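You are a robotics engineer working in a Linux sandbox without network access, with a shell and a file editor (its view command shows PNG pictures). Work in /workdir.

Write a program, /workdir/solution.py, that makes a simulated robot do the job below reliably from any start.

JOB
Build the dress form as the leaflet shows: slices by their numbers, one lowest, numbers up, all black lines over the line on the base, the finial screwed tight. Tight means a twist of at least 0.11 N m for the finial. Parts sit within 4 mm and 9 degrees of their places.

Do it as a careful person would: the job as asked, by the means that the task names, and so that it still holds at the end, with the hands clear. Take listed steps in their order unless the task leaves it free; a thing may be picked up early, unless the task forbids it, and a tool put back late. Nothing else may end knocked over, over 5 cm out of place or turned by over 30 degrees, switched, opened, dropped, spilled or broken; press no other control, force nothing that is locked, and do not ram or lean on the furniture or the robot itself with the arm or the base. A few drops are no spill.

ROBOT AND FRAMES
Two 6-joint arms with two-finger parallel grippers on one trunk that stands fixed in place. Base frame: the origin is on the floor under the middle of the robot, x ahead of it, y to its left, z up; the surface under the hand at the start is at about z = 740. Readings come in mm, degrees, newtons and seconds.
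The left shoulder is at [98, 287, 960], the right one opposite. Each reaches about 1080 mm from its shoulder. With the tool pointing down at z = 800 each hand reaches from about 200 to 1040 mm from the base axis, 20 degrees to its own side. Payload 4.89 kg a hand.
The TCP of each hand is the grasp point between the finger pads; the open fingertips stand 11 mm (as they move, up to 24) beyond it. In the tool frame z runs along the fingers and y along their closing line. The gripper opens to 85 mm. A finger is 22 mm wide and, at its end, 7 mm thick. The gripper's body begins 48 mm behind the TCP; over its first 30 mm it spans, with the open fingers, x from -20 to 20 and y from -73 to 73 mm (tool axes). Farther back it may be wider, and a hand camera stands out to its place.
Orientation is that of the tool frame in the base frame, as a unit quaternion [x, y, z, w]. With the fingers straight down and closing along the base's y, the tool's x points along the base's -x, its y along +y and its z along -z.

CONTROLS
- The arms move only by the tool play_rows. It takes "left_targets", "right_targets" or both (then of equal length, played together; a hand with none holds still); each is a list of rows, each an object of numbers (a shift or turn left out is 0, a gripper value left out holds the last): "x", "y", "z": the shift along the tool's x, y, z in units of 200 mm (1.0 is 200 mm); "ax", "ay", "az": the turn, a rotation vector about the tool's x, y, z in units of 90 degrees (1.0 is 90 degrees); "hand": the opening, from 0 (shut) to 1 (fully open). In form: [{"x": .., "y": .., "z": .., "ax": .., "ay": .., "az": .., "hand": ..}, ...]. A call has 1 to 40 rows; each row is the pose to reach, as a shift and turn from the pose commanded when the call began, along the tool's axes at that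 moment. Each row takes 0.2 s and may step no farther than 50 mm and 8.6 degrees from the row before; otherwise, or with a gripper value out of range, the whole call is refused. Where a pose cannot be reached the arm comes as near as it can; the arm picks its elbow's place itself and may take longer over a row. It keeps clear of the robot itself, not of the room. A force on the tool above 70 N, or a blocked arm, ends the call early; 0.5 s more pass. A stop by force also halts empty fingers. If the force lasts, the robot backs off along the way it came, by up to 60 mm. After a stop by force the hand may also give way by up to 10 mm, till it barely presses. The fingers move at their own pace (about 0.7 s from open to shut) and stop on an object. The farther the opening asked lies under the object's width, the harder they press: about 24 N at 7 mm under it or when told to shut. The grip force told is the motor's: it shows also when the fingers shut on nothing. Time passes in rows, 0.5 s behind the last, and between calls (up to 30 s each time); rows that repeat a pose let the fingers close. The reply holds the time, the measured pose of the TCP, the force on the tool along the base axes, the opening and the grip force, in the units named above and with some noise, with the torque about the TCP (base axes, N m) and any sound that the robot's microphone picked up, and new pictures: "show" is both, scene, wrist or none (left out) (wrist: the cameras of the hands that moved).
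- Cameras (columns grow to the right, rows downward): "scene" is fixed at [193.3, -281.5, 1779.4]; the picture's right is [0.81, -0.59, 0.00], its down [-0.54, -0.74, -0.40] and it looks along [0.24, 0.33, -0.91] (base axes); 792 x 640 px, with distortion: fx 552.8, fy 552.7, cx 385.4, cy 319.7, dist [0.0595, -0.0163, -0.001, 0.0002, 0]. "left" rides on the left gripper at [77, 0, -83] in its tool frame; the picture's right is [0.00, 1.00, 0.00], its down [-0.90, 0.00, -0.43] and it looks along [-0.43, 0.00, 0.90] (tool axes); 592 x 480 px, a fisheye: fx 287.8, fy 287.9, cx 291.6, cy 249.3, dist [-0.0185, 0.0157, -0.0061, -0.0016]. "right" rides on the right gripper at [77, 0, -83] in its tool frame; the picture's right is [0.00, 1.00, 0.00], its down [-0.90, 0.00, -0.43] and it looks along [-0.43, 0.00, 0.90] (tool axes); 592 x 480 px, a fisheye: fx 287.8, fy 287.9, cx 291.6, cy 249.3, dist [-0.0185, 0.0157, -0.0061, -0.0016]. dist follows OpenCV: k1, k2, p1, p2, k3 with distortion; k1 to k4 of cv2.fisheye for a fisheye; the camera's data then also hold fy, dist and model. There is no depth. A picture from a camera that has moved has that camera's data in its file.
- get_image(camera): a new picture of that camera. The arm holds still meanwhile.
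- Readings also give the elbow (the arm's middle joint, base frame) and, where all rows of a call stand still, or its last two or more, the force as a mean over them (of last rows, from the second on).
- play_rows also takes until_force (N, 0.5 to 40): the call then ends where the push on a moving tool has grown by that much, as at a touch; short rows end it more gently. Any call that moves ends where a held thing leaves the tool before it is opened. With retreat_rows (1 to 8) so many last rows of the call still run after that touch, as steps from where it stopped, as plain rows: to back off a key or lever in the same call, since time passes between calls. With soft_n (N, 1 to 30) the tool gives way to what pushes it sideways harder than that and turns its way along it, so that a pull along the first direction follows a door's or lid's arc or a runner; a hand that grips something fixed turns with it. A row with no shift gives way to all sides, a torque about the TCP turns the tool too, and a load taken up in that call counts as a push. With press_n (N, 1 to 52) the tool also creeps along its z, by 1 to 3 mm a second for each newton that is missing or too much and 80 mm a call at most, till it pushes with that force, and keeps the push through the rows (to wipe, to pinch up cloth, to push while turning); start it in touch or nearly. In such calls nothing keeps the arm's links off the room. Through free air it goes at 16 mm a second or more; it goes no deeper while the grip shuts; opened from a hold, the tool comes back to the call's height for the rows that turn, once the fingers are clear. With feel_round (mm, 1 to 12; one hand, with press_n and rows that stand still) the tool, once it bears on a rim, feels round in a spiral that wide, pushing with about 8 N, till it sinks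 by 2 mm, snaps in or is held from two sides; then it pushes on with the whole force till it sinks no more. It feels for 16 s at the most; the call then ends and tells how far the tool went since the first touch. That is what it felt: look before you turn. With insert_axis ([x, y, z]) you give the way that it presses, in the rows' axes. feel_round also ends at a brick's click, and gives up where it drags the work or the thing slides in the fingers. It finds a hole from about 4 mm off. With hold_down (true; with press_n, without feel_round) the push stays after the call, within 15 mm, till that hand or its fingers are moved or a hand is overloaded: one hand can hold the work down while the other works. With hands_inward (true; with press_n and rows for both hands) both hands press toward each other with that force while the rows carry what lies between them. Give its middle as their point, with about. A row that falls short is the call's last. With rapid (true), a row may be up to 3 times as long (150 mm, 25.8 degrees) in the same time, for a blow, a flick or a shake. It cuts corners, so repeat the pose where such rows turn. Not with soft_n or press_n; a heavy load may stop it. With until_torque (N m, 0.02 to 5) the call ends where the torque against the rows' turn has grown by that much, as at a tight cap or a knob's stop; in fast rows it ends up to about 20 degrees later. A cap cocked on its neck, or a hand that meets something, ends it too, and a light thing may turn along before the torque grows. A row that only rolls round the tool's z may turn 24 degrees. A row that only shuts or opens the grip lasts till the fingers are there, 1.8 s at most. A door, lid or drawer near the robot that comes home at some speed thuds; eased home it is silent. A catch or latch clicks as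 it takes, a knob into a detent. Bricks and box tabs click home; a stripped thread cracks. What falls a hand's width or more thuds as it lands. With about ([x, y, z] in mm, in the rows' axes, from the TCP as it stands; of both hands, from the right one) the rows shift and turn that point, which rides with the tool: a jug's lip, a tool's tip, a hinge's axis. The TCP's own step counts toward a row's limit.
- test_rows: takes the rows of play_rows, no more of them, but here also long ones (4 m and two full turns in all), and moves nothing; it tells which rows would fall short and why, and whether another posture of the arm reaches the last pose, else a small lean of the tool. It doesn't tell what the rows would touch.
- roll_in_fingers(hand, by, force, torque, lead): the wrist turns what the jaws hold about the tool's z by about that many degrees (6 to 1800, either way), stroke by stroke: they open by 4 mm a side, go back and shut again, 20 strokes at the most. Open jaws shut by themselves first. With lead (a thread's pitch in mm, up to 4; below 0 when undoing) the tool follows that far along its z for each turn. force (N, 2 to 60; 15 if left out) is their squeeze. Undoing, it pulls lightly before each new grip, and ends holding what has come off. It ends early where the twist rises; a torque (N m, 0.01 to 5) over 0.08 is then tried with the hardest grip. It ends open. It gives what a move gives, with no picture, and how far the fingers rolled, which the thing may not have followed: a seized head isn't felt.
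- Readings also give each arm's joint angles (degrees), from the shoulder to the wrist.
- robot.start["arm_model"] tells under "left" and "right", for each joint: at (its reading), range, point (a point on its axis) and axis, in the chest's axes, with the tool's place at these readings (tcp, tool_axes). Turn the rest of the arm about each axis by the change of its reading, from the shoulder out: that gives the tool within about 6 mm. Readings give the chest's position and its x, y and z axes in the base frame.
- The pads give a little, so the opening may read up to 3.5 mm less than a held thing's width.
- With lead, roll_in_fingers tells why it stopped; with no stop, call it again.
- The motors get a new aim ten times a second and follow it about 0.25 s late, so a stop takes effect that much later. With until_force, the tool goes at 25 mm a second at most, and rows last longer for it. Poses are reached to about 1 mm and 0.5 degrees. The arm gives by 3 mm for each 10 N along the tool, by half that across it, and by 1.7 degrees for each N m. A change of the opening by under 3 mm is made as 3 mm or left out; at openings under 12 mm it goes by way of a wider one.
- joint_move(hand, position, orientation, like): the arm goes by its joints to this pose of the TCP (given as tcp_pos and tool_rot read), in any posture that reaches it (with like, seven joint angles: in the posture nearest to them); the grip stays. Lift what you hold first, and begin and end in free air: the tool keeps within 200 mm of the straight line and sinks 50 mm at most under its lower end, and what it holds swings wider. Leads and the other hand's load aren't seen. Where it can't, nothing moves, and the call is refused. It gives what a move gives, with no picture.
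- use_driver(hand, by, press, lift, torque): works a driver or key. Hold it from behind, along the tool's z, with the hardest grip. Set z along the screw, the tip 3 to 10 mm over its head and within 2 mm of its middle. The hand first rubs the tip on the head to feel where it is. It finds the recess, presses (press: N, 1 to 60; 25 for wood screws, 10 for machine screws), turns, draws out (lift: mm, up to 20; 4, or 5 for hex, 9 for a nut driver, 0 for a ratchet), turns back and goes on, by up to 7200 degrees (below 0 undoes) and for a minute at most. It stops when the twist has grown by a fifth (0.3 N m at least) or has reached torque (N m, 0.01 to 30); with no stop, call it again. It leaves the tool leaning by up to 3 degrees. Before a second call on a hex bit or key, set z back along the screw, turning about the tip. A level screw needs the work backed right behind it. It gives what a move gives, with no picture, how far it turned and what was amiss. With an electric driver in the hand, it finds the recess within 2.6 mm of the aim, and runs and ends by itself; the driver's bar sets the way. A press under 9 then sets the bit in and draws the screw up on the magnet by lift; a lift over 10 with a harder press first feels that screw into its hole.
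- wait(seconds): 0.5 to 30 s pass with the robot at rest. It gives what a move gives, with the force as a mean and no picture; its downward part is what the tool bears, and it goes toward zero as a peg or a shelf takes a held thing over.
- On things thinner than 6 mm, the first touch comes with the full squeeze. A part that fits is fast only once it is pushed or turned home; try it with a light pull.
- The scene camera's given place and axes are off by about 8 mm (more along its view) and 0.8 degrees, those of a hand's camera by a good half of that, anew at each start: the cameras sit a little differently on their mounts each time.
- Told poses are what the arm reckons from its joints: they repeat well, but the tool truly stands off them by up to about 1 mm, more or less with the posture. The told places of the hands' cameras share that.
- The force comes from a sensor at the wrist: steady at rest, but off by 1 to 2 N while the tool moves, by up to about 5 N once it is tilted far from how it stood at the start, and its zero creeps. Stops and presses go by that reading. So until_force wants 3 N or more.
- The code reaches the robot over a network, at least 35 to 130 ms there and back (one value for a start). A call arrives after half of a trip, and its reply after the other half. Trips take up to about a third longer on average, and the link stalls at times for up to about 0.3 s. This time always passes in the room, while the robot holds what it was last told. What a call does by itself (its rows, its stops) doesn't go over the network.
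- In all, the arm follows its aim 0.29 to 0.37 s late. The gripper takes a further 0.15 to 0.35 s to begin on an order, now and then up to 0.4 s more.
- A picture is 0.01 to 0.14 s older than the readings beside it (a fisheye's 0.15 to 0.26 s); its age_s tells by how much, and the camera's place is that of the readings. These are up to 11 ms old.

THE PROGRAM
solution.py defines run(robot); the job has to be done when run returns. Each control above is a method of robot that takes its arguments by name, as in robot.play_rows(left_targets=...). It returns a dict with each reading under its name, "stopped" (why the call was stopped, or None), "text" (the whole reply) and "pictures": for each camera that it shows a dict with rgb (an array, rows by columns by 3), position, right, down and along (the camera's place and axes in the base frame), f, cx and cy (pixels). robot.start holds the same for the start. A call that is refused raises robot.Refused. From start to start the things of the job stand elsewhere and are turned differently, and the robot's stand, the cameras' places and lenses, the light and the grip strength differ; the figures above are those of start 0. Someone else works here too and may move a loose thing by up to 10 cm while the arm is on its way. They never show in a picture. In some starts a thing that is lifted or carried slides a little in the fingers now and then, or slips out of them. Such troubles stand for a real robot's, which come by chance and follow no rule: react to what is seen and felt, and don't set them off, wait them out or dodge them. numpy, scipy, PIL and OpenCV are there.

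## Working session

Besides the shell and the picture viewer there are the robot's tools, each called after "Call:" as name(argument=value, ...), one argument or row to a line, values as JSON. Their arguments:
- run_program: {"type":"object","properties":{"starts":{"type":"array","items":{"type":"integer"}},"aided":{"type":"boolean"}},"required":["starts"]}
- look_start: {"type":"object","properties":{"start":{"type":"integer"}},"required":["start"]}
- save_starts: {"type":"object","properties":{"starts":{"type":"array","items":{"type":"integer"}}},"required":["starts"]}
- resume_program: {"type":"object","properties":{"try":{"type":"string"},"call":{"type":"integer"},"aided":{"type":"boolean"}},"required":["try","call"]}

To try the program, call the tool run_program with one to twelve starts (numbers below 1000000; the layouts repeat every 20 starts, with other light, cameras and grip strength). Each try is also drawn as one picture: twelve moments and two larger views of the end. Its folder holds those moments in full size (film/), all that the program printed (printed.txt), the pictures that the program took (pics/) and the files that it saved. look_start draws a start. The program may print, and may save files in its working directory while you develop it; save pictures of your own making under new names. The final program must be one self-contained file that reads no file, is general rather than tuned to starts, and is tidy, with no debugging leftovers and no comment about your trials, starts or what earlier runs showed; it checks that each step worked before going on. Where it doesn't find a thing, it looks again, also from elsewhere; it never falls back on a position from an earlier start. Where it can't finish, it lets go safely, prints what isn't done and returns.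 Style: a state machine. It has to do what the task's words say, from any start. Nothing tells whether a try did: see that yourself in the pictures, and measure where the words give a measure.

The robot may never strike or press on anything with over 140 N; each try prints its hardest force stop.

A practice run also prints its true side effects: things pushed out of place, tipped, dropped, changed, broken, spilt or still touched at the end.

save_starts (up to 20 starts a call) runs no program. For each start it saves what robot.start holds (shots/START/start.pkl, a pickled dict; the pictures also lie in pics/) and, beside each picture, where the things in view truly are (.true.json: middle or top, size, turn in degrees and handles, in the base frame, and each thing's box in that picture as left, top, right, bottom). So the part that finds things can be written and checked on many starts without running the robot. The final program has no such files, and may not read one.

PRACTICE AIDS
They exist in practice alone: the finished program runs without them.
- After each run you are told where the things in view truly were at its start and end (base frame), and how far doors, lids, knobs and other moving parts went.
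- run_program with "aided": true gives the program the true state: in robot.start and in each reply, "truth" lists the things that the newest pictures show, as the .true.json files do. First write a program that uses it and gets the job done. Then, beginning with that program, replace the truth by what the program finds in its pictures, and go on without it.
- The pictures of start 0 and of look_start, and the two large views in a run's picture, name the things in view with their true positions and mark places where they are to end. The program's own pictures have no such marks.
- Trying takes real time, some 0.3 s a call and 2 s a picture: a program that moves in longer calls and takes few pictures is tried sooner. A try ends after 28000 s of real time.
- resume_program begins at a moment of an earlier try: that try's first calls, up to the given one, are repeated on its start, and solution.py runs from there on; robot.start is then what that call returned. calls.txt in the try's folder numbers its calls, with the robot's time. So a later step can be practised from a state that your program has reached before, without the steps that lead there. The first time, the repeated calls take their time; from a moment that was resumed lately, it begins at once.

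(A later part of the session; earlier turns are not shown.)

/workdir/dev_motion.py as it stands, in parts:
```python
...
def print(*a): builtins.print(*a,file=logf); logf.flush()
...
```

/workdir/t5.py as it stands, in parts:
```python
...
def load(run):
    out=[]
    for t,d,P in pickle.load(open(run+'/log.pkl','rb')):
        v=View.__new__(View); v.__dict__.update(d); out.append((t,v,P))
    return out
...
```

```bash
cd /workdir && cat src/60_job.py | head -330
```

```text
# ----------------------------------------------------------------------------- the job

SURVEY = [  # for the left hand: a spot measured from the base, the tool's direction and lean, the distance
    ((110, 130), 180, 0, 380), ((90, 310), 180, 10, 280), ((-20, 330), 230, 20, 270), ((-130, 330), 270, 5, 270),
    ((-130, 170), 240, 25, 270), ((-40, 220), 170, 25, 270), ((20, 190), 115, 15, 330), ((180, 60), 150, 0, 400)]
STEEP_VIEWS = [(180, 0), (120, 25), (240, 25), (60, 25), (300, 25), (90, 5), (270, 5), (0, 25), (180, 25)]
SLANT_VIEWS = [(toward, 72) for toward in (90, 30, 270, 330, 130, 230, 0)]
TIGHT = 0.17  # N m, with a margin over what the job asks for
PATIENCE = 30  # how often a state may be entered for one part
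SEARCHES = 9  # how often a part may be missed
CHECKS = 600000  # how many poses the planner may check in all


class Job:
    """The state machine: each state is a method that returns the next one."""

    def __init__(self, robot):
        self.robot = robot
        self.hands = [Hand(robot, side) for side in ("left", "right")]
        self.room = Room(robot.start["pictures"]["scene"]["position"])
        self.planner = Planner(self.room, self.hands)
        self.hand = self.hands[0]  # the hand that is at work on the part
        self.holder = None  # the hand that holds the base down
        self.grasp = self.seat = None  # how the part is taken, and how it is to be turned on the rod
        self.origin = None  # the tool's pose over the place from which the part was taken
        self.goal = None  # where the latest route led
        self.tight = False
        self.views, self.last_seen, self.visits = [], {}, Counter()

    @property
    def name(self):
        """The part whose turn it is."""
        return next(iter(self.room.unbuilt()), None)

    def run(self):
        state = self.start
        state = dev_resume(self) or state  #DEV
        while state:
            self.visits[self.name, state] += 1
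            if self.turn_of(state) > PATIENCE or self.turn_of(self.inspect) > SEARCHES or self.planner.checks > CHECKS:
                state = self.give_up
            dev_state(self, state)  #DEV
            try:
                if self.holder and state not in (self.align, self.engage, self.tighten, self.release):
                    self.free_base()
                state = state()
            except (Trouble, self.robot.Refused, ValueError):
                note('TROUBLE', sys.exc_info()[1], '' if sys.exc_info()[0] is Trouble else __import__('traceback').format_exc())  #DEV
                state = self.recover

    def turn_of(self, state):
        return self.visits[self.name, state]

    # ---- getting about

    def ways(self, hand, goal, opening):
        """Clear routes for a hand: straight ones, then one by way of its home."""
        outfit = (hand.width, [hand.part], hand.hold) if hand.part else (opening,)
        yield from islice(self.planner.routes(hand, hand.aim, goal, *outfit), 5)
        out, on = (next(self.planner.routes(hand, A, B, *outfit), None)
                   for A, B in ((hand.aim, hand.home), (hand.home, goal)))
        if out and on:
            yield out + on

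    def go(self, hand, goal, opening=FULL_OPENING):
        """Take a hand to a pose, with the other one at its post; tells whether there was a clear route."""
        for way in self.ways(hand, goal, max(opening, hand.opening)):
            self.park(self.planner.other(hand))
            if hand.can_follow(way):
                self.goal, hand.opening = goal, hand.opening if hand.part else opening
                hand.move(*way)
                return True
        return False

    def park(self, hand):
        if hand is not self.holder and gap(hand.aim, hand.home)[0] > 5:
            way = next(filter(hand.can_follow, self.ways(hand, hand.home, hand.opening)), None)
            if way is None:
                raise Trouble("no clear way home")
            hand.move(*way)

    def free_base(self):
        """Take the hand that holds the base down away, round the other one."""
        holder, self.holder = self.holder, None
        holder.wait_at(holder.home)
        self.hand.wait_at(self.hand.aim)
        try:
            holder.move(shifted(holder.aim, HOVER * UP))
            self.park(holder)
        finally:
            self.hand.wait_at(self.hand.home)

    def look_from(self, hand, T):
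        """A list with one picture from this pose, or an empty one if the hand can't get there."""
        return [hand.look()] if self.planner.clearance(hand, T, FULL_OPENING) > 15 and self.go(hand, T) else []

    def look_around(self, spot, distance, count, directions=STEEP_VIEWS):
        """Pictures of a spot from several sides, taken with an empty hand."""
        views = []
        for hand in sorted(self.hands, key=lambda hand: np.linalg.norm(hand.aim[:3, 3] - spot)):
            for toward, lean in directions:
                if len(views) < count and not hand.part:
                    views += self.look_from(hand, viewpoint(spot, toward, lean, distance))
        return views

    def sweep(self, hand, shift):
        """Pictures of a hand's half of the table, each from as near its viewpoint as the room allows."""
        views, side = [], -hand.arm.mirror[1]
        for (x, y), toward, lean, distance in SURVEY:
            spot, toward = self.room.base[:3, 3] + (x + shift, side * (y + shift), 0), side * (toward + shift)
            ways = ((toward, lean, distance), (toward, 0, distance), (180, 0, distance), (180, 0, distance + 80))
            views += next(filter(None, (self.look_from(hand, viewpoint(spot, *way)) for way in ways)), [])
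        return views

    def place_base(self, views):
        """Note where the base stands and how it is turned; tells whether the pictures show both."""
        base = find_base(views, self.room.table) if views else None
        if base is None:
            return False
        line, contrast = find_line(base, best_views(views, base[:3, 3], 8))
        self.room.base = pose(base[:3, 3], turn(UP, line + 90) if contrast > 0.08 else self.room.base[:3, :3])
        note('base', vec(self.room.base), round(contrast, 2))  #DEV
        return contrast > 0.08

    def forget(self, name):
        if name in self.room.loose:
            self.last_seen[name] = self.room.loose.pop(name)[:3, 3]

    # ---- states: getting to know the table

    def start(self):
        for hand in self.hands:
            hand.move(shifted(hand.aim, max(0, 1120 - hand.aim[2, 3]) * UP), hand.home)
        return self.find_room

    def find_room(self):
        """From high up, find the base and the wall."""
        room, ahead = self.room, 60 * ((self.turn_of(self.find_room) - 1) % 5)
        for hand in self.hands:
            self.park(hand)
        overview, views = View(self.robot.get_image(camera="scene")["pictures"]["scene"]), []
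        for hand in self.hands:
            if ahead:
                self.go(hand, shifted(hand.home, (ahead, 0, -80)))
            views.append(hand.look())
        room.base = find_base(views + [overview], room.table)
        if room.base is None:
            return self.find_room
        room.wall = find_wall(views, room.base)
        self.hands[1].set_home(np.clip(room.wall + 230, -480, -320))
        note('base', room.base[:3, 3], 'wall', room.wall)  #DEV
        return self.survey

    def survey(self):
        """Look over the table with both hands: calibrate their cameras and find everything on it."""
        room, self.views = self.room, []
        for hand in self.hands:
            views = self.sweep(hand, 15.0 * ((self.turn_of(self.survey) - 1) % 4))
            grid = level_grid(room.base[:3, 3] + (0, -220 * hand.arm.mirror[1], MAT_HEIGHT), (270, 330), 1.0)
            hand.mount, agreeing = find_mount(views, grid, room.table + MAT_HEIGHT + SLICE_HEIGHT)
            note('mount', hand.side, len(views), vec(hand.mount), agreeing)  #DEV
            if agreeing < 60:
                return self.find_room
            for view in views:
                view.T = view.told @ hand.mount
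            self.views += views
        if not self.place_base(self.views):
            return self.find_room
        mats = [find_mat(self.views, room.base, side) for side in (1, -1)]
        room.leaflet = find_leaflet(self.views, room.base)
        if any(T is None for T in mats + [room.leaflet]):
            return self.survey
        room.mats = mats
        note('mats', *[vec(m) for m in room.mats], 'leaflet', vec(room.leaflet))  #DEV
        room.loose = find_parts(room.unbuilt(), self.views, room, room.base[:3, 3], (280, 560))
        note('missing', room.missing()); keep_room(self)  #DEV
        return self.search if room.missing() else self.plan

    def search(self):
        """Look for the parts whose places aren't known: round where they were, then all over the table."""
        room = self.room

        def look_near(spot, distance, half):
            views = self.look_around(np.append(spot[:2], room.table + MAT_HEIGHT), distance, 3)
            if views:
                room.loose.update(find_parts(room.missing(), views, room, spot, half))
                self.views = views + self.views[:30]

        for name in room.missing():
            if name in self.last_seen and name not in room.loose:
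                look_near(self.last_seen.pop(name), 270, 170)
        if room.missing():
            shift = 15.0 * (self.turn_of(self.search) % 4 - 1)
            self.views = [view for hand in self.hands for view in self.sweep(hand, shift)]
            room.loose = find_parts(room.unbuilt(), self.views, room, room.base[:3, 3], (300, 600))
        if self.name not in room.loose:
            spots = Plan(self.views, room.base[:3, 3] + 15 * UP, (300, 600)).small_things()
            for spot in [spot for spot in spots if room.holds(spot) and not covered(spot, room.things())][:6]:
                if self.name not in room.loose:
                    look_near(spot, 190, 70)
        note('still missing', room.missing()); keep_room(self)  #DEV
        return self.plan if self.name in room.loose else self.inspect

    # ---- states: taking a part

    def plan(self):
        """Choose a hand and a grasp for the part whose turn it is."""
        if self.name not in self.room.loose:
            return self.search
        self.grasp = self.planner.best_grasp(self.name, self.room.loose[self.name])
        if self.grasp is None:
            note('NO GRASP', vec(self.room.loose[self.name]))  #DEV
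            self.forget(self.name)
            return self.inspect
        self.hand = self.grasp.hand
        g, T = self.grasp, self.room.loose[self.name]; note('grasp', g.hand.side, vec(T), 'tool az', round(azimuth((T @ inverse(g.hold))[:, 0])), 'lean', round(180 - tilt(T @ inverse(g.hold))), 'direct' if g.rest is None else f'restage {tilt(g.rest):.0f}', round(g.opening), 'LENGTHWISE' * is_lengthwise(self.name, g.hold))  #DEV
        return self.approach

    def approach(self):
        """Hover over the part and see that it and its neighbours still lie as they did."""
        name, hand, room = self.name, self.hand, self.room
        shape, before = SHAPES[name], room.loose[name]
        self.planner.failed.append(before @ inverse(self.grasp.hold))
        if not self.go(hand, shifted(self.planner.failed[-1], HOVER * UP), self.grasp.opening):
            self.park(hand)
            return self.plan
        self.planner.failed.pop()
        view = hand.look()
        T, quality = refit(name, before, [view], room, (6, 3, 2, 1, 1))
        if not is_level(T) and gap(T @ pose(shape.middle), before @ pose(shape.middle))[0] < 3:
            T = refit(name, T, [view] * 2 + best_views(self.views, T[:3, 3], 3), room, (2, 1, 1))[0]
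        note('seen', vec(inverse(before) @ T), round(quality, 2), is_level(T)); snap(name + ' pre', view, [(shape, T)], T)  #DEV
        moved = [other for other in room.loose if other != name and has_gone(other, view, room)]
        if quality < 0.25 or (is_slice(name) and tilt(T) < 60 and not shows_number(name, T, view)):
            moved.append(name)
        else:
            room.loose[name] = T
        for other in moved:
            note('moved', other)  #DEV
            self.forget(other)
        if moved:
            return self.search
        suits = is_level(T) if self.grasp.rest is None else gap(T, before)[1] < 12
        return self.grip if suits and self.planner.pick_room(hand, name, T, self.grasp.hold)[0] > 1 else self.plan

    def grip(self):
        """Come down round the part, take it and lift it."""
        name, hand, hold = self.name, self.hand, self.grasp.hold
        tool = self.room.loose[name] @ inverse(hold)
        self.origin = shifted(tool, HOVER * UP)
        self.planner.failed.append(tool)
        if max(gap(hand.aim, self.origin)) > 2.5:
            hand.move(self.origin)
        self.forget(name)
        if hand.feel(tool, 4) or not hand.shut(grip_width(name, hold), is_slice(name)):
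            hand.set_opening(self.grasp.opening)
            hand.move(self.origin)
            return self.search
        self.planner.failed.pop()
        hand.part, hand.hold = name, hold
        hand.move(self.origin)
        return self.align if self.grasp.rest is None else self.set_down

    def see_hold(self, view):
        """Find the held part in a picture and note how it sits between the fingers; tells whether it is there."""
        hand, name = self.hand, self.name
        shape, T, lengthwise = SHAPES[name], hand.T @ hand.hold, is_lengthwise(name, hand.hold)
        width, pivot = grip_span(name, lengthwise)
        if is_slice(name):
            share = np.clip(hand.width / (width + 0.3), 0.8, 1)
            shape = shape.scaled(share, 1) if lengthwise else shape.scaled(1, share)
        axes = np.column_stack([np.cross(hand.T[:3, 1], T[:3, 2]), hand.T[:3, 1], T[:3, 2]])
        seen, quality = fit(shape, T, [view], (3, 2, 1, 1), (2, 1, 0.3, 0.1, 0.15, 1.5), pivot, axes)
        loose = (6, 1, 1, 0.3, 0.3, 8) if name in ("neck", "cap") else (6, 1, 1, 3, 12, 8)
        slips = [((x, 0, 0), loose) for x in (0, -6, 6)] + [((0, 0, -5), (1, 1, 3, *loose[3:]))]
        slid, better = best(fit(shape, shifted(T, axes @ slip), [view], (6, 4, 2, 1, 1), spread, pivot, axes)
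                            for slip, spread in slips)
        tight_quality = quality  #DEV
        if better > quality + 0.09:
            seen, quality = slid, better
        note('hold', vec(inverse(pose(T[:3, 3], axes)) @ seen @ pose(rotation=T[:3, :3].T @ axes)), round(quality, 2), round(tight_quality, 2)); snap(name + ' held', view, [(shape, seen)], seen)  #DEV
        if quality > 0.2:
            hand.hold = inverse(hand.T) @ seen
        return quality > 0.2

    def set_down(self):
        """Put the held part on a free spot, or else where it was, to take it anew from there."""
        name, hand, room = self.name, self.hand, self.room
        shape, rest = SHAPES[name], np.eye(3) if self.grasp.rest is None else self.grasp.rest
        goals = (self.planner.place_for(hand, name, hold, rest, hand.aim, onward)
                 for hold, onward in ((hand.hold, True), (self.grasp.hold, True), (self.grasp.hold, False)))
        if not (any(self.go(hand, goal[1]) for goal in goals if goal) or self.go(hand, self.origin)):
            raise Trouble("no place for the part")
        self.see_hold(hand.look())
        hand.move(shifted(hand.aim, (15 - room.height_over(shape, hand.aim @ hand.hold)) * UP))
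        hand.feel(shifted(hand.aim, (-8 - room.height_over(shape, hand.aim @ hand.hold)) * UP), 3, 1.5)
        T = hand.T @ hand.hold
        hand.let_go(grip_width(name, hand.hold, 16))
        room.loose[name] = levelled(shape, T, room)
        if tilt(T) > 25:
            self.forget(name)
        hand.move(shifted(hand.aim, (HOVER + shape.radius * (tilt(T) > 30)) * UP))
        return self.plan

    # ---- states: putting a part on the rod

    def on_rod(self, height):
        """The tool pose at which the held part is on the rod's line at this height."""
        return self.room.base @ pose(height * UP) @ self.seat @ inverse(self.hand.hold)

    def height(self):
        """How high the held part's lower end is over the table."""
        return (inverse(self.room.base) @ self.hand.T @ self.hand.hold)[2, 3]

    def at_height(self, height):
        return shifted(self.hand.aim, (height - self.height()) * UP)

    def see_rod(self, views):
        """Find the rod's end in two pictures and correct the base's place by it; tells whether it is there."""
        room = self.room
        members = [(rod_end(max(225, room.next_seat() + 2)), np.eye(4))]
        members += [(SHAPES[top], T) for top, T in list(room.built.items())[-1:] if room.next_seat() > 235]
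        ahead = unit((room.base[:3, 3] - (views[0].eye + views[1].eye) / 2) * (1, 1, 0))
        fits = [fit(Assembly(members), shifted(room.base, shift * ahead), views, (4, 2, 1, 1),
                    (3, 3, 0.01, 0.001, 0.001, 0.01), ROD_TOP * UP) for shift in (0, -2.5, 2.5)]
        base, quality = best(fits)
        note('rod', *[(np.array([ahead, np.cross(UP, ahead)]) @ (f[0] - room.base)[:3, 3], round(f[1], 2)) for f in fits]); [snap(self.name + ' rod', v, [(Assembly(members), base)], base @ pose(260 * UP)) for v in views]  #DEV
        if quality > 0.2:
            room.base = pose((*base[:2, 3], room.table), room.base[:3, :3])
        return quality > 0.2
```

```bash
cd /workdir && sed -n '330,545p' src/60_job.py
```

```text
        return quality > 0.2

    def wants_holder(self):
        return self.name == "finial" and not self.holder and self.turn_of(self.steady) < 6

    def align(self):
        """Beside the rod's end, see where it and the held part are."""
        name, hand = self.name, self.hand
        if self.wants_holder():
            return self.steady
        goal = self.planner.seat_for(hand, name, hand.hold, hand.aim)
        if goal is None or not self.go(hand, goal[1]):
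            self.planner.failed += [goal[1]] if goal else []
            return self.set_down
        self.seat, views, tools = goal[0], [hand.look()], [hand.T]
        hand.move(lookouts(name, self.on_rod(ROD_TOP + 10))[1])
        views.append(hand.look())
        if not self.see_hold(views[1]) or tilt(hand.T @ hand.hold) > 4:
            return self.set_down
        for view, tool in zip(views, tools + [hand.T]):
            view.hide(apply(tool @ hand.hold, SHAPES[name].wall.reshape(-1, 3)))
        if not self.see_rod(views):
            return self.find_form
        if self.planner.threading_room(hand, name, hand.hold, self.seat) < 3:
            return self.set_down
        hand.move(self.on_rod(ROD_TOP + 10), self.on_rod(ROD_TOP + 3), pace=0.5)
        note('rel', vec(inverse(self.seat) @ inverse(self.room.base) @ hand.T @ hand.hold))  #DEV
        return self.engage if name == "finial" else self.thread

    def find_form(self):
        """The form isn't where it was: find its base anew with an empty hand."""
        self.hand.move(shifted(self.hand.aim, 70 * UP))
        for distance in (560, 380):
            self.place_base(self.look_around(self.room.base[:3, 3], distance, 4))
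        return self.align if self.hand.part else self.inspect

    def thread(self):
        """Bring the part's hole over the stud and down past the rod's shoulder."""
        hand, past = self.hand, max(self.room.next_seat() + 4, ROD_SHOULDER - 18)
        for height, force, stride in ((ROD_TOP - 4, 3, 1), (past, 6, 2)):
            if self.height() > height + 1 and hand.feel(self.at_height(height), force, stride):
                note('BLOCKED at', round(self.height(), 1))  #DEV
                hand.press(5, feel_round=3)
                note('felt to', vec(inverse(self.seat) @ inverse(self.room.base) @ hand.T @ hand.hold))  #DEV
                if self.height() > height + (2 if height == past else -1):
                    hand.move(self.at_height(ROD_TOP + 10), pace=0.3)
                    return self.align if self.turn_of(self.thread) % 2 else self.set_down
        return self.lower

    def lower(self):
        """Guide the part down the rod until it sits."""
        hand, seat = self.hand, self.room.next_seat()
        for _ in range(3):
            if self.height() > seat + 14 and hand.feel(self.at_height(seat + 10), 7):
                note('CAUGHT at', round(self.height(), 1))  #DEV
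                hand.press(5, feel_round=3)
        hand.feel(self.at_height(seat - 2), 4, 1.5)
        note('seated at', round(self.height() - seat, 1))  #DEV
        if self.height() > seat + 14:
            hand.move(self.at_height(ROD_TOP + 10), pace=0.3)
            return self.set_down
        return self.release

    def is_seated(self, views):
        """Whether the pictures show the part on top of those before it; if so, it is noted as built."""
        name, room = self.name, self.room
        place = pose(room.next_seat() * UP) @ (np.eye(4) if self.seat is None or is_slice(name) else self.seat)

        def seen(part, T):
            return best(fit(SHAPES[part], shifted(room.base @ T, shift), views, (3, 2, 1, 1), (2, 2, 0.3, 0.3, 0.3, 2))
                        for shift in [0] + [2.5 * heading(toward) for toward in range(0, 360, 90)])

        T, quality = seen(name, place)
        beneath = [seen(top, P)[1] for top, P in list(room.built.items())[-1:]
                   if SHAPES[top].radius < 1.5 * SHAPES[name].radius]
        note('built', vec(inverse(room.base @ place) @ T), round(quality, 2), np.array(beneath)); snap(name + ' built', views[0], [(SHAPES[name], T)], T)  #DEV
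        if quality < max(beneath + [0.26 if is_slice(name) else 0.32]):
            return False
        room.base = shifted(room.base, 0.6 * (T - room.base)[:3, 3] * (1, 1, 0))
        room.built[name], self.seat = place, None
        return True

    def release(self):
        """Let go, draw back, and see that the part sits where it belongs."""
        hand = self.hand
        hand.let_go(grip_width(self.name, self.grasp.hold, 14))
        hand.move(hand.aim @ pose(-70 * UP))
        return self.plan if self.name != "finial" and self.is_seated([hand.look()]) else self.inspect

    def inspect(self):
        """Look from several sides whether the part is on the rod."""
        if self.name == "finial":
            return self.check_finial
        views = self.look_around(apply(self.room.base, self.room.next_seat() * UP), 300, 3)
        if views and self.is_seated(views):
            return self.plan
        self.last_seen.setdefault(self.name, self.room.base[:3, 3])
        return self.search

    # ---- states: the finial

    def steady(self):
        """Hold the base down with the free hand, so that it doesn't turn with the finial."""
        holder = self.planner.other(self.hand)
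        for T in islice(filter(self.planner.is_untried, self.planner.steadying_poses(holder)), 8):
            if self.go(holder, shifted(T, HOVER * UP), 0):
                self.holder = holder
                self.planner.failed.append(T)
                holder.wait_at(T)
                holder.set_opening(0)
                touched = holder.feel(shifted(T, 8 * UP), 5) or holder.feel(shifted(T, -5 * UP), 4, 1.5)
                note('holder', azimuth(T[:, 0]), 180 - tilt(T), touched, (holder.T - T)[:3, 3])  #DEV
                if not touched or gap(holder.T, T)[0] > 6:
                    return self.find_form
                holder.press(15, 5, hold_down=True)
                self.planner.failed.pop()
                break
        return self.align if self.hand.part else self.tighten

    def twist(self):
        """Turn the finial on by two turns at most, and tell the next state."""
        stopped = self.hand.twist(720, TIGHT)
        self.tight = bool(stopped) and "torque" in stopped
        there = self.hand.width > grip_span("finial", False)[0] + 5
        return self.tighten if there and not stopped else self.release

    def engage(self):
        """Set the finial on the stud and start its thread."""
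        if self.hand.feel(self.at_height(ROD_TOP - 10), 3, 1):
            note('finial at', self.height())  #DEV
            return self.twist()
        self.hand.move(self.at_height(ROD_TOP + 10), pace=0.3)
        return self.align

    def tighten(self):
        """Set the open hand round the finial anew, on the rod's line, and turn on."""
        hand, room = self.hand, self.room
        if self.wants_holder():
            return self.steady
        there = np.linalg.norm((hand.aim - room.base)[:2, 3]) < 15
        hold = threading_hold("finial", azimuth(hand.aim[:, 0]) if there else 180)
        tool = pose(apply(room.base, (room.next_seat() + 4) * UP)) @ inverse(hold)
        if not (there or self.go(hand, shifted(tool, HOVER * UP), grip_width("finial", hold, 14))):
            raise Trouble("no way to the finial")
        snap('screw', hand.look(), [(SHAPES['finial'], pose(apply(room.base, (room.next_seat() + 4) * UP)))], pose(apply(room.base, (room.next_seat() + 14) * UP)))  #DEV
        hand.move(tool, pace=0.5)
        return self.twist()

    def check_finial(self):
        """See from the side that the finial is on the stud and has come down on the cap."""
        room, shape = self.room, SHAPES["finial"]
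        seat = room.base @ pose(room.next_seat() * UP)
        views = self.look_around(apply(seat, shape.middle), 200, 2, SLANT_VIEWS)
        T, quality = best(fit(shape, shifted(seat, rise * UP), views, (4, 3, 2, 1, 1), (2, 2, 3, 0.3, 0.3, 0.01))
                          for rise in (0, 4, 8))
        note('finial seen', vec(inverse(seat) @ T), round(quality, 2), self.tight); [snap('finial built', v, [(shape, T)], T) for v in views]  #DEV
        if quality < 0.25:
            self.last_seen.setdefault("finial", room.base[:3, 3])
            return self.search
        room.base = shifted(room.base, (T - seat)[:3, 3] * (1, 1, 0))
        if not self.tight or T[2, 3] > seat[2, 3] + 3.5:
            return self.tighten
        room.built["finial"] = pose(room.next_seat() * UP)
        return self.finish

    # ---- states: the end, and trouble

    def recover(self):
        """After a move that went wrong: get clear, and go on from what is now in the hand."""
        hand, room = self.hand, self.room
        if not room.mats:
            return self.start
        if "out of reach" in hand.reply["text"]:
            self.planner.failed.append(self.goal)
        hand.call([hand.aim] * 2)
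        off_rod = np.linalg.norm((hand.T - room.base)[:2, 3])
        if hand.part and hand.squeeze > 0.8:
            on_rod = np.linalg.norm((hand.T @ hand.hold - room.base)[:2, 3]) < 10
            lifted = shifted(hand.aim, max(20, (ROD_TOP + 15 - self.height()) * on_rod) * UP)
            if on_rod or hand.can_follow([lifted]):
                hand.move(lifted, pace=0.3)
            return self.set_down
        if hand.part:
            self.last_seen[hand.part] = hand.T[:3, 3]
        if hand.part or hand.squeeze > 0.8:
            hand.let_go(max(hand.width + 14, grip_width(self.name, self.grasp.hold, 14)))
        for each in self.hands:
            backs = [T for T in (each.aim @ pose(-70 * UP), shifted(each.aim, 70 * UP))
                     if gap(each.aim, each.home)[0] > 5 and self.planner.clearance(each, T, each.opening) > 0
                     and each.can_follow([T])]
            if backs:
                each.move(backs[0], pace=0.5)
        if self.name is None:
            return self.finish
        return self.inspect if off_rod < 110 and self.name not in room.loose else self.plan

    def finish(self):
        for hand in self.hands:
            self.park(hand)
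        print("The dress form is built.")

    def give_up(self):
        """Put down what is held, clear the hands and tell what is left to do."""
        for step in [self.set_down] * bool(self.hand.part) + [partial(self.park, hand) for hand in self.hands]:
            with suppress(Trouble, self.robot.Refused, ValueError):
                step()
        print("Not done:", ", ".join(self.room.unbuilt()) or "taking the hands back")


def run(robot):
    Job(robot).run()
```

```bash
cd /workdir && cat src/44_hand.py; cat mont.py
```

```text
# ----------------------------------------------------------------------------- moving a hand

class Trouble(Exception):
    """A move did not go as it was meant to."""


class Hand:
    """One arm with its gripper and camera."""

    def __init__(self, robot, side):
        self.robot, self.side = robot, side
        self.arm = Kinematics(side, robot.start)
        self.mount = np.eye(4)
        self.set_home(440 if side == "left" else -320)
        self.read(robot.start)
        self.aim, self.opening = self.T, FULL_OPENING
        self.part = self.hold = None  # the name of what it holds, and its pose in the tool's frame

    def set_home(self, y):
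        self.home = pose((340, y, 1220), tool_axes(180, 0))
        self.wait_at(self.home)

    def wait_at(self, T):
        """Note the line of this arm at the pose where it stays while the other one works."""
        corners = np.vstack([self.arm.solve(T)[1], T[:3, 3]])
        self.line = np.linspace(corners[:-1], corners[1:], 5).reshape(-1, 3)

    def read(self, reply):
        self.reply = reply
        self.T = pose(reply[f"{self.side}_tcp_pos"], Rotation.from_quat(reply[f"{self.side}_tool_rot"]).as_matrix())
        self.force = np.array(reply.get(f"{self.side}_mean force", reply[f"{self.side}_force"]))  #DEV
        self.width, self.squeeze = reply[f"{self.side}_grip_width"], reply[f"{self.side}_finger_force"]

    def rows(self, poses):
        """These poses as the rows of a call, with turns that run on past half a turn instead of flipping."""
        rows, spin = [], np.zeros(3)
        for T in poses:
            step = inverse(self.aim) @ T
            short = Rotation.from_matrix(step[:3, :3]).as_rotvec(degrees=True)
            spin = min((short, short - 360 * unit(short)), key=lambda v: np.linalg.norm(v - spin))
            values = (*step[:3, 3] / 200, *spin / 90, self.opening / FULL_OPENING)
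            rows.append(dict(zip(("x", "y", "z", "ax", "ay", "az", "hand"), map(float, values))))
        return {f"{self.side}_targets": rows}

    def call(self, poses, **options):
        """Play one call's rows; returns why it was stopped, or None."""
        self.read(self.robot.play_rows(**self.rows(poses), **options))
        stopped, run = self.reply["stopped"], unit(poses[-1][:3, 3] - self.aim[:3, 3])
        if "out of reach" in self.reply["text"]:
            self.aim, stopped = self.T, "out of reach"
        elif "press_n" in options:
            self.aim = pose(self.T[:3, 3], poses[-1][:3, :3])
        elif not stopped:
            self.aim = poses[-1]
        elif "row's line" in stopped:
            self.aim = shifted(self.aim, run * ((self.T[:3, 3] - self.aim[:3, 3]) @ run))
        else:
            self.aim = self.T
        note(self.side[0], len(poses), {k: v for k, v in options.items() if k != 'insert_axis'} or '', self.aim[:3, 3], 'err', vec(self.T @ pose(rotation=self.aim[:3, :3].T)) - [*self.aim[:3, 3], 0, 0, 0], 'F', self.force, 'w', self.width, self.squeeze, 't', self.reply['clock'], stopped and stopped[:90] or '', ' '.join(l for l in self.reply['text'].split('\n') if 'short' in l or 'sound' in l or 'went' in l))  #DEV
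        return stopped

    def steps(self, A, B, pace):
        """Poses from A to B, a row apart, easing in and out."""
        shares = np.linspace(0, 1, 13)
        fine = [self.arm.between(A, B, share) for share in shares]
        rows = np.cumsum([0] + [max(mm / 44, degrees / 7.6, 1e-6) / pace for mm, degrees in map(gap, fine, fine[1:])])
        for count in range(1, 400):
            speeds = np.minimum(1, 0.34 * np.minimum(np.arange(count) + 1.5, np.arange(count)[::-1] + 0.6))
            if speeds.sum() >= rows[-1]:
                break
        progress = np.interp(np.cumsum(speeds) / speeds.sum(), rows / rows[-1], shares)
        return [self.arm.between(A, B, share) for share in progress]

    def path(self, goals, pace):
        return [T for A, B in zip([self.aim, *goals], goals) for T in self.steps(A, B, pace)] + [goals[-1]]

    def can_follow(self, goals):
        """Whether the robot's own test lets the arm go by way of these poses."""
        poses = self.path(goals, 1.0)
        poses = poses[::-(len(poses) // 40 + 1)][::-1]
        try:
            text = self.robot.test_rows(**self.rows(poses))["text"]
        except self.robot.Refused:
            return False
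        if "fall short" in text: note('ORACLE', goals[-1][:3, 3], len(goals), text[text.find('(row'):][:90])  #DEV
        return "fall short" not in text

    def move(self, *goals, pace=1.0):
        """Go through free air by way of these poses, and make good what is then missing."""
        for _ in range(3):
            poses, length = self.path(goals, pace), gap(self.aim, goals[-1])[0]
            while poses:
                count = next((k for k, T in enumerate(poses[:40]) if gap(self.aim, T)[1] > 170), 40)
                stopped, poses = self.call(poses[:count]), poses[count:]
                if stopped:
                    raise Trouble(stopped)
            mm, degrees = gap(self.aim, self.T)
            if mm < 2.5 and degrees < 1.2:
                self.aim = self.arm.between(self.aim, self.T, 0.3 + min(length, 400) / 1000)
                return
            self.aim, goals = self.T, goals[-1:]
        raise Trouble("the arm fell short")

    def feel(self, goal, force, stride=5.0):
        """Go straight toward a pose, this many mm a row, until a push of this force is met; tells whether it was."""
        count = int(np.clip(np.ceil(gap(self.aim, goal)[0] / stride), 1, 39))
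        poses = [self.arm.between(self.aim, goal, (k + 1) / count) for k in range(count)]
        stopped = self.call(poses, until_force=force)
        if stopped and "row's line" not in stopped:
            raise Trouble(stopped)
        return bool(stopped)

    def set_opening(self, opening):
        self.opening = float(np.clip(opening, 0, FULL_OPENING))
        self.call([self.aim])

    def press(self, force, rows=1, **options):
        """Press straight down."""
        stopped = self.call([self.aim] * rows, press_n=force, insert_axis=(-self.aim[2, :3]).tolist(), **options)
        if stopped and ("left the tool" in stopped or "feel_round" not in options):
            raise Trouble(stopped)

    def shut(self, width, soft):
        """Shut the fingers on a part of this width, on a soft one little by little; tells whether they hold it."""
        for spare in (2.5, -0.5) if soft else ():
            self.set_opening(width + spare)
        for under, enough in ((3.5, 3.2), (6.5, 3.2), (9.5, 1.5), (9.5, 1.5)):
            self.set_opening(width - (under if soft else 5))
            before = self.width
            if self.squeeze > enough and not self.call([self.aim]) and abs(self.width - before) < 0.5:
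                return width - 9 < self.width < width + 4
        return False

    def twist(self, degrees, torque):
        """Screw in what is between the fingers; returns why that stopped, or None."""
        self.read(self.robot.roll_in_fingers(hand=self.side, by=degrees, force=20, torque=torque, lead=PITCH))
        self.aim, self.opening, self.part = self.T, self.width, None
        note('twist', vec(self.T), self.width, ' | '.join(l for l in self.reply['text'].split('\n') if not l.startswith(('left', 'right', 'chest', 'truth'))))  #DEV
        return self.reply["stopped"]

    def let_go(self, opening):
        self.part = None
        self.set_opening(opening)

    def look(self):
        """A picture from this hand, with its own fingers marked."""
        view = View(self.robot.get_image(camera=self.side)["pictures"][self.side])
        view.T = view.told @ self.mount
        for piece in gripper_pieces(round(self.width))[:5]:
            view.hide(apply(self.T, piece))
        view.hidden = cv2.dilate(view.hidden, np.ones((7, 7)))
        return view


def viewpoint(target, toward, lean, distance):
    """The tool pose from which a hand's camera has a target well in view."""
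    R = tool_axes(toward, lean)
    return pose(target - R @ (np.array([77, 0, -83]) + distance * np.array([-0.34, 0, 0.94])), R)


import sys, cv2, numpy as np
def mont(out, files, cols=3, scale=1.0, crop=None):
    ims=[]
    for f in files:
        im=cv2.imread(f) if isinstance(f,str) else f
        if crop: im=im[crop[1]:crop[3],crop[0]:crop[2]]
        if scale!=1: im=cv2.resize(im,None,fx=scale,fy=scale,interpolation=cv2.INTER_CUBIC if scale>1 else cv2.INTER_AREA)
        im=im.copy()
        if isinstance(f,str): cv2.putText(im,f.split('/')[-1][:-4],(4,im.shape[0]-6),0,0.5,(0,255,255),1)
        ims.append(im)
    h=max(i.shape[0] for i in ims); w=max(i.shape[1] for i in ims)
    rows=(len(ims)+cols-1)//cols
    M=np.zeros((rows*h,cols*w,3),np.uint8)
    for k,i in enumerate(ims): M[k//cols*h:k//cols*h+i.shape[0],k%cols*w:k%cols*w+i.shape[1]]=i
    cv2.imwrite(out,M)
if __name__=='__main__':
    import argparse
    a=argparse.ArgumentParser(); a.add_argument('out'); a.add_argument('files',nargs='+'); a.add_argument('-c',type=int,default=3); a.add_argument('-s',type=float,default=1); a.add_argument('--crop',type=int,nargs=4)
    a=a.parse_args(); mont(a.out,a.files,a.c,a.s,a.crop)
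```

```bash
cd /workdir && P=runs/024_start204/pics; python3 mont.py tmp/m1.jpg $P/429_left.png $P/431_left.png $P/439_left.png $P/447_right.png $P/458_right.png $P/460_right.png $P/471_right.png $P/473_right.png $P/480_left.png -c 3 -s 0.9; for n in 429_left 431_left 439_left 447_right 458_right 460_right 471_right 473_right 480_left 483_left; do python3 -c "
import json;d=json.load(open('$P/$n.json'));print('$n',{k:d[k] for k in d if k in ('position','clock','time','age_s')})"; done; sed -n '520,560p' runs/024_start204/calls.txt | tr '\n' ';'
```

```text
429_left {'position': [375.4, -92.8, 1154.3], 'age_s': 0.192}
431_left {'position': [359.3, -147.5, 1154.1], 'age_s': 0.187}
439_left {'position': [374.9, -122.6, 1081.9], 'age_s': 0.185}
447_right {'position': [427.0, -466.2, 926.5], 'age_s': 0.209}
458_right {'position': [373.4, -95.7, 1153.8], 'age_s': 0.208}
460_right {'position': [358.3, -149.7, 1152.9], 'age_s': 0.217}
471_right {'position': [373.0, -96.2, 1153.1], 'age_s': 0.189}
473_right {'position': [359.0, -149.7, 1153.1], 'age_s': 0.208}
480_left {'position': [273.8, -147.7, 1267.7], 'age_s': 0.176}
483_left {'position': [489.1, -103.5, 1298.0], 'age_s': 0.197}
520 943.9 s test_rows;521 946.4 s play_rows;522 946.5 s get_image;523 964.9 s test_rows;524 968.9 s play_rows;525 969.0 s get_image;526 969.1 s test_rows;527 972.0 s play_rows;528 972.1 s get_image;529 972.6 s test_rows;530 978.0 s play_rows;531 983.9 s play_rows;532 984.0 s get_image;533 990.9 s test_rows;534 997.9 s play_rows;535 1001.0 s play_rows;536 1001.1 s get_image;537 1001.4 s test_rows;538 1006.7 s play_rows;539 1006.8 s get_image;540 1007.2 s test_rows;541 1011.9 s play_rows;542 1012.0 s test_rows;543 1016.6 s play_rows;544 1016.7 s get_image;545 1020.1 s test_rows;546 1021.6 s play_rows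;547 1021.7 s get_image;548 1022.0 s test_rows;549 1027.3 s play_rows;550 1027.4 s get_image;551 1027.8 s test_rows;552 1032.5 s play_rows;553 1032.6 s test_rows;554 1037.1 s play_rows;555 1037.2 s get_image;556 1042.5 s test_rows;557 1049.5 s play_rows;558 1052.6 s play_rows;559 1052.7 s get_image;560 1053.1 s test_rows;
```

View /workdir/tmp/m1.jpg

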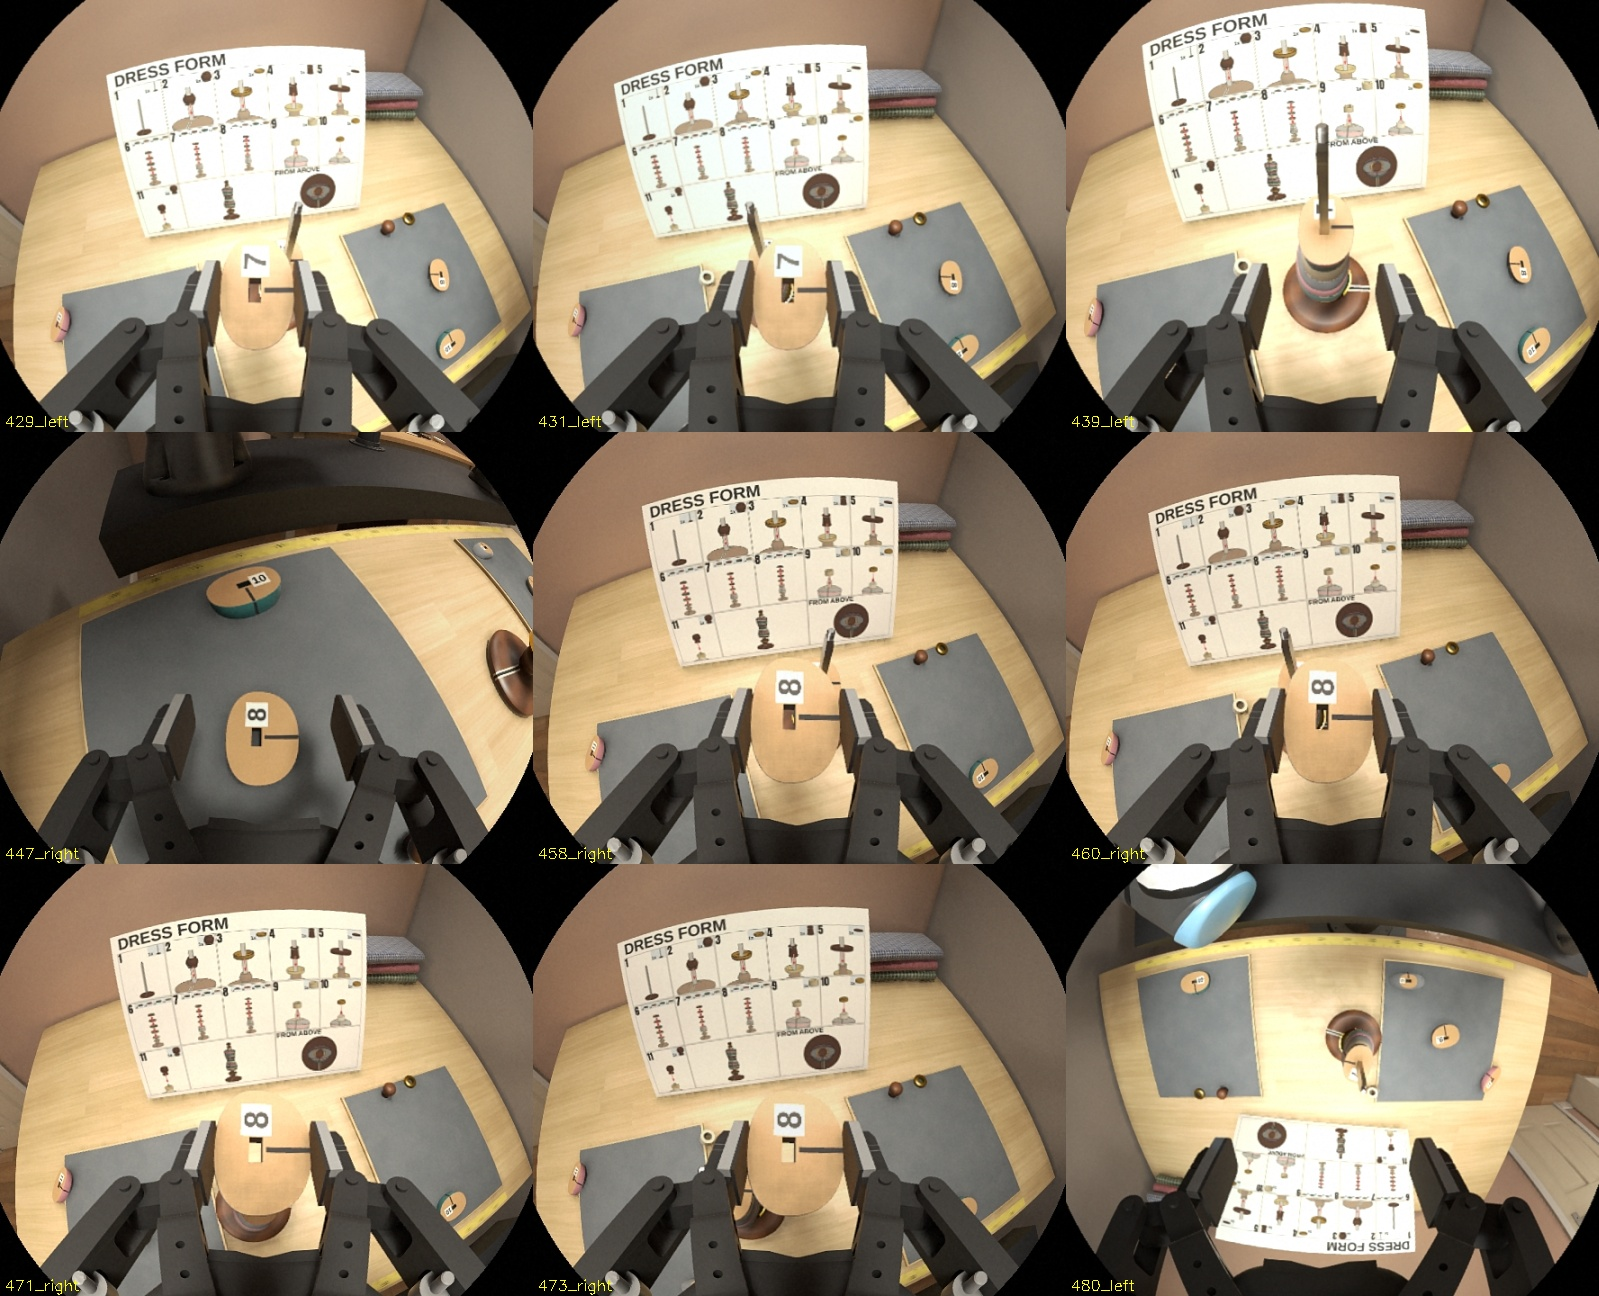

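```bash
cd /workdir && P=runs/024_start204/pics; python3 mont.py tmp/m1.jpg $P/491_left.png $P/500_left.png $P/504_left.png $P/517_right.png $P/520_right.png $P/523_right.png $P/528_left.png $P/549_left.png $P/584_right.png -c 3 -s 0.9; for n in 491_left 500_left 504_left 517_right 520_right 523_right 528_left 549_left 584_right; do python3 -c "
import json;d=json.load(open('$P/$n.json'));print('$n',{k:d[k] for k in d if k in ('position','clock','time','age_s')})"; done
```

```text
491_left {'position': [463.2, -3.4, 1281.5], 'age_s': 0.202}
500_left {'position': [417.5, -59.6, 1118.8], 'age_s': 0.206}
504_left {'position': [382.7, -119.5, 1118.2], 'age_s': 0.198}
517_right {'position': [244.0, -283.6, 1001.3], 'age_s': 0.195}
520_right {'position': [348.0, -304.6, 1016.5], 'age_s': 0.206}
523_right {'position': [348.5, -263.7, 1016.2], 'age_s': 0.196}
528_left {'position': [380.5, 39.3, 1097.5], 'age_s': 0.192}
549_left {'position': [461.9, 38.1, 1116.8], 'age_s': 0.178}
584_right {'position': [371.3, -148.9, 936.7], 'age_s': 0.198}
```

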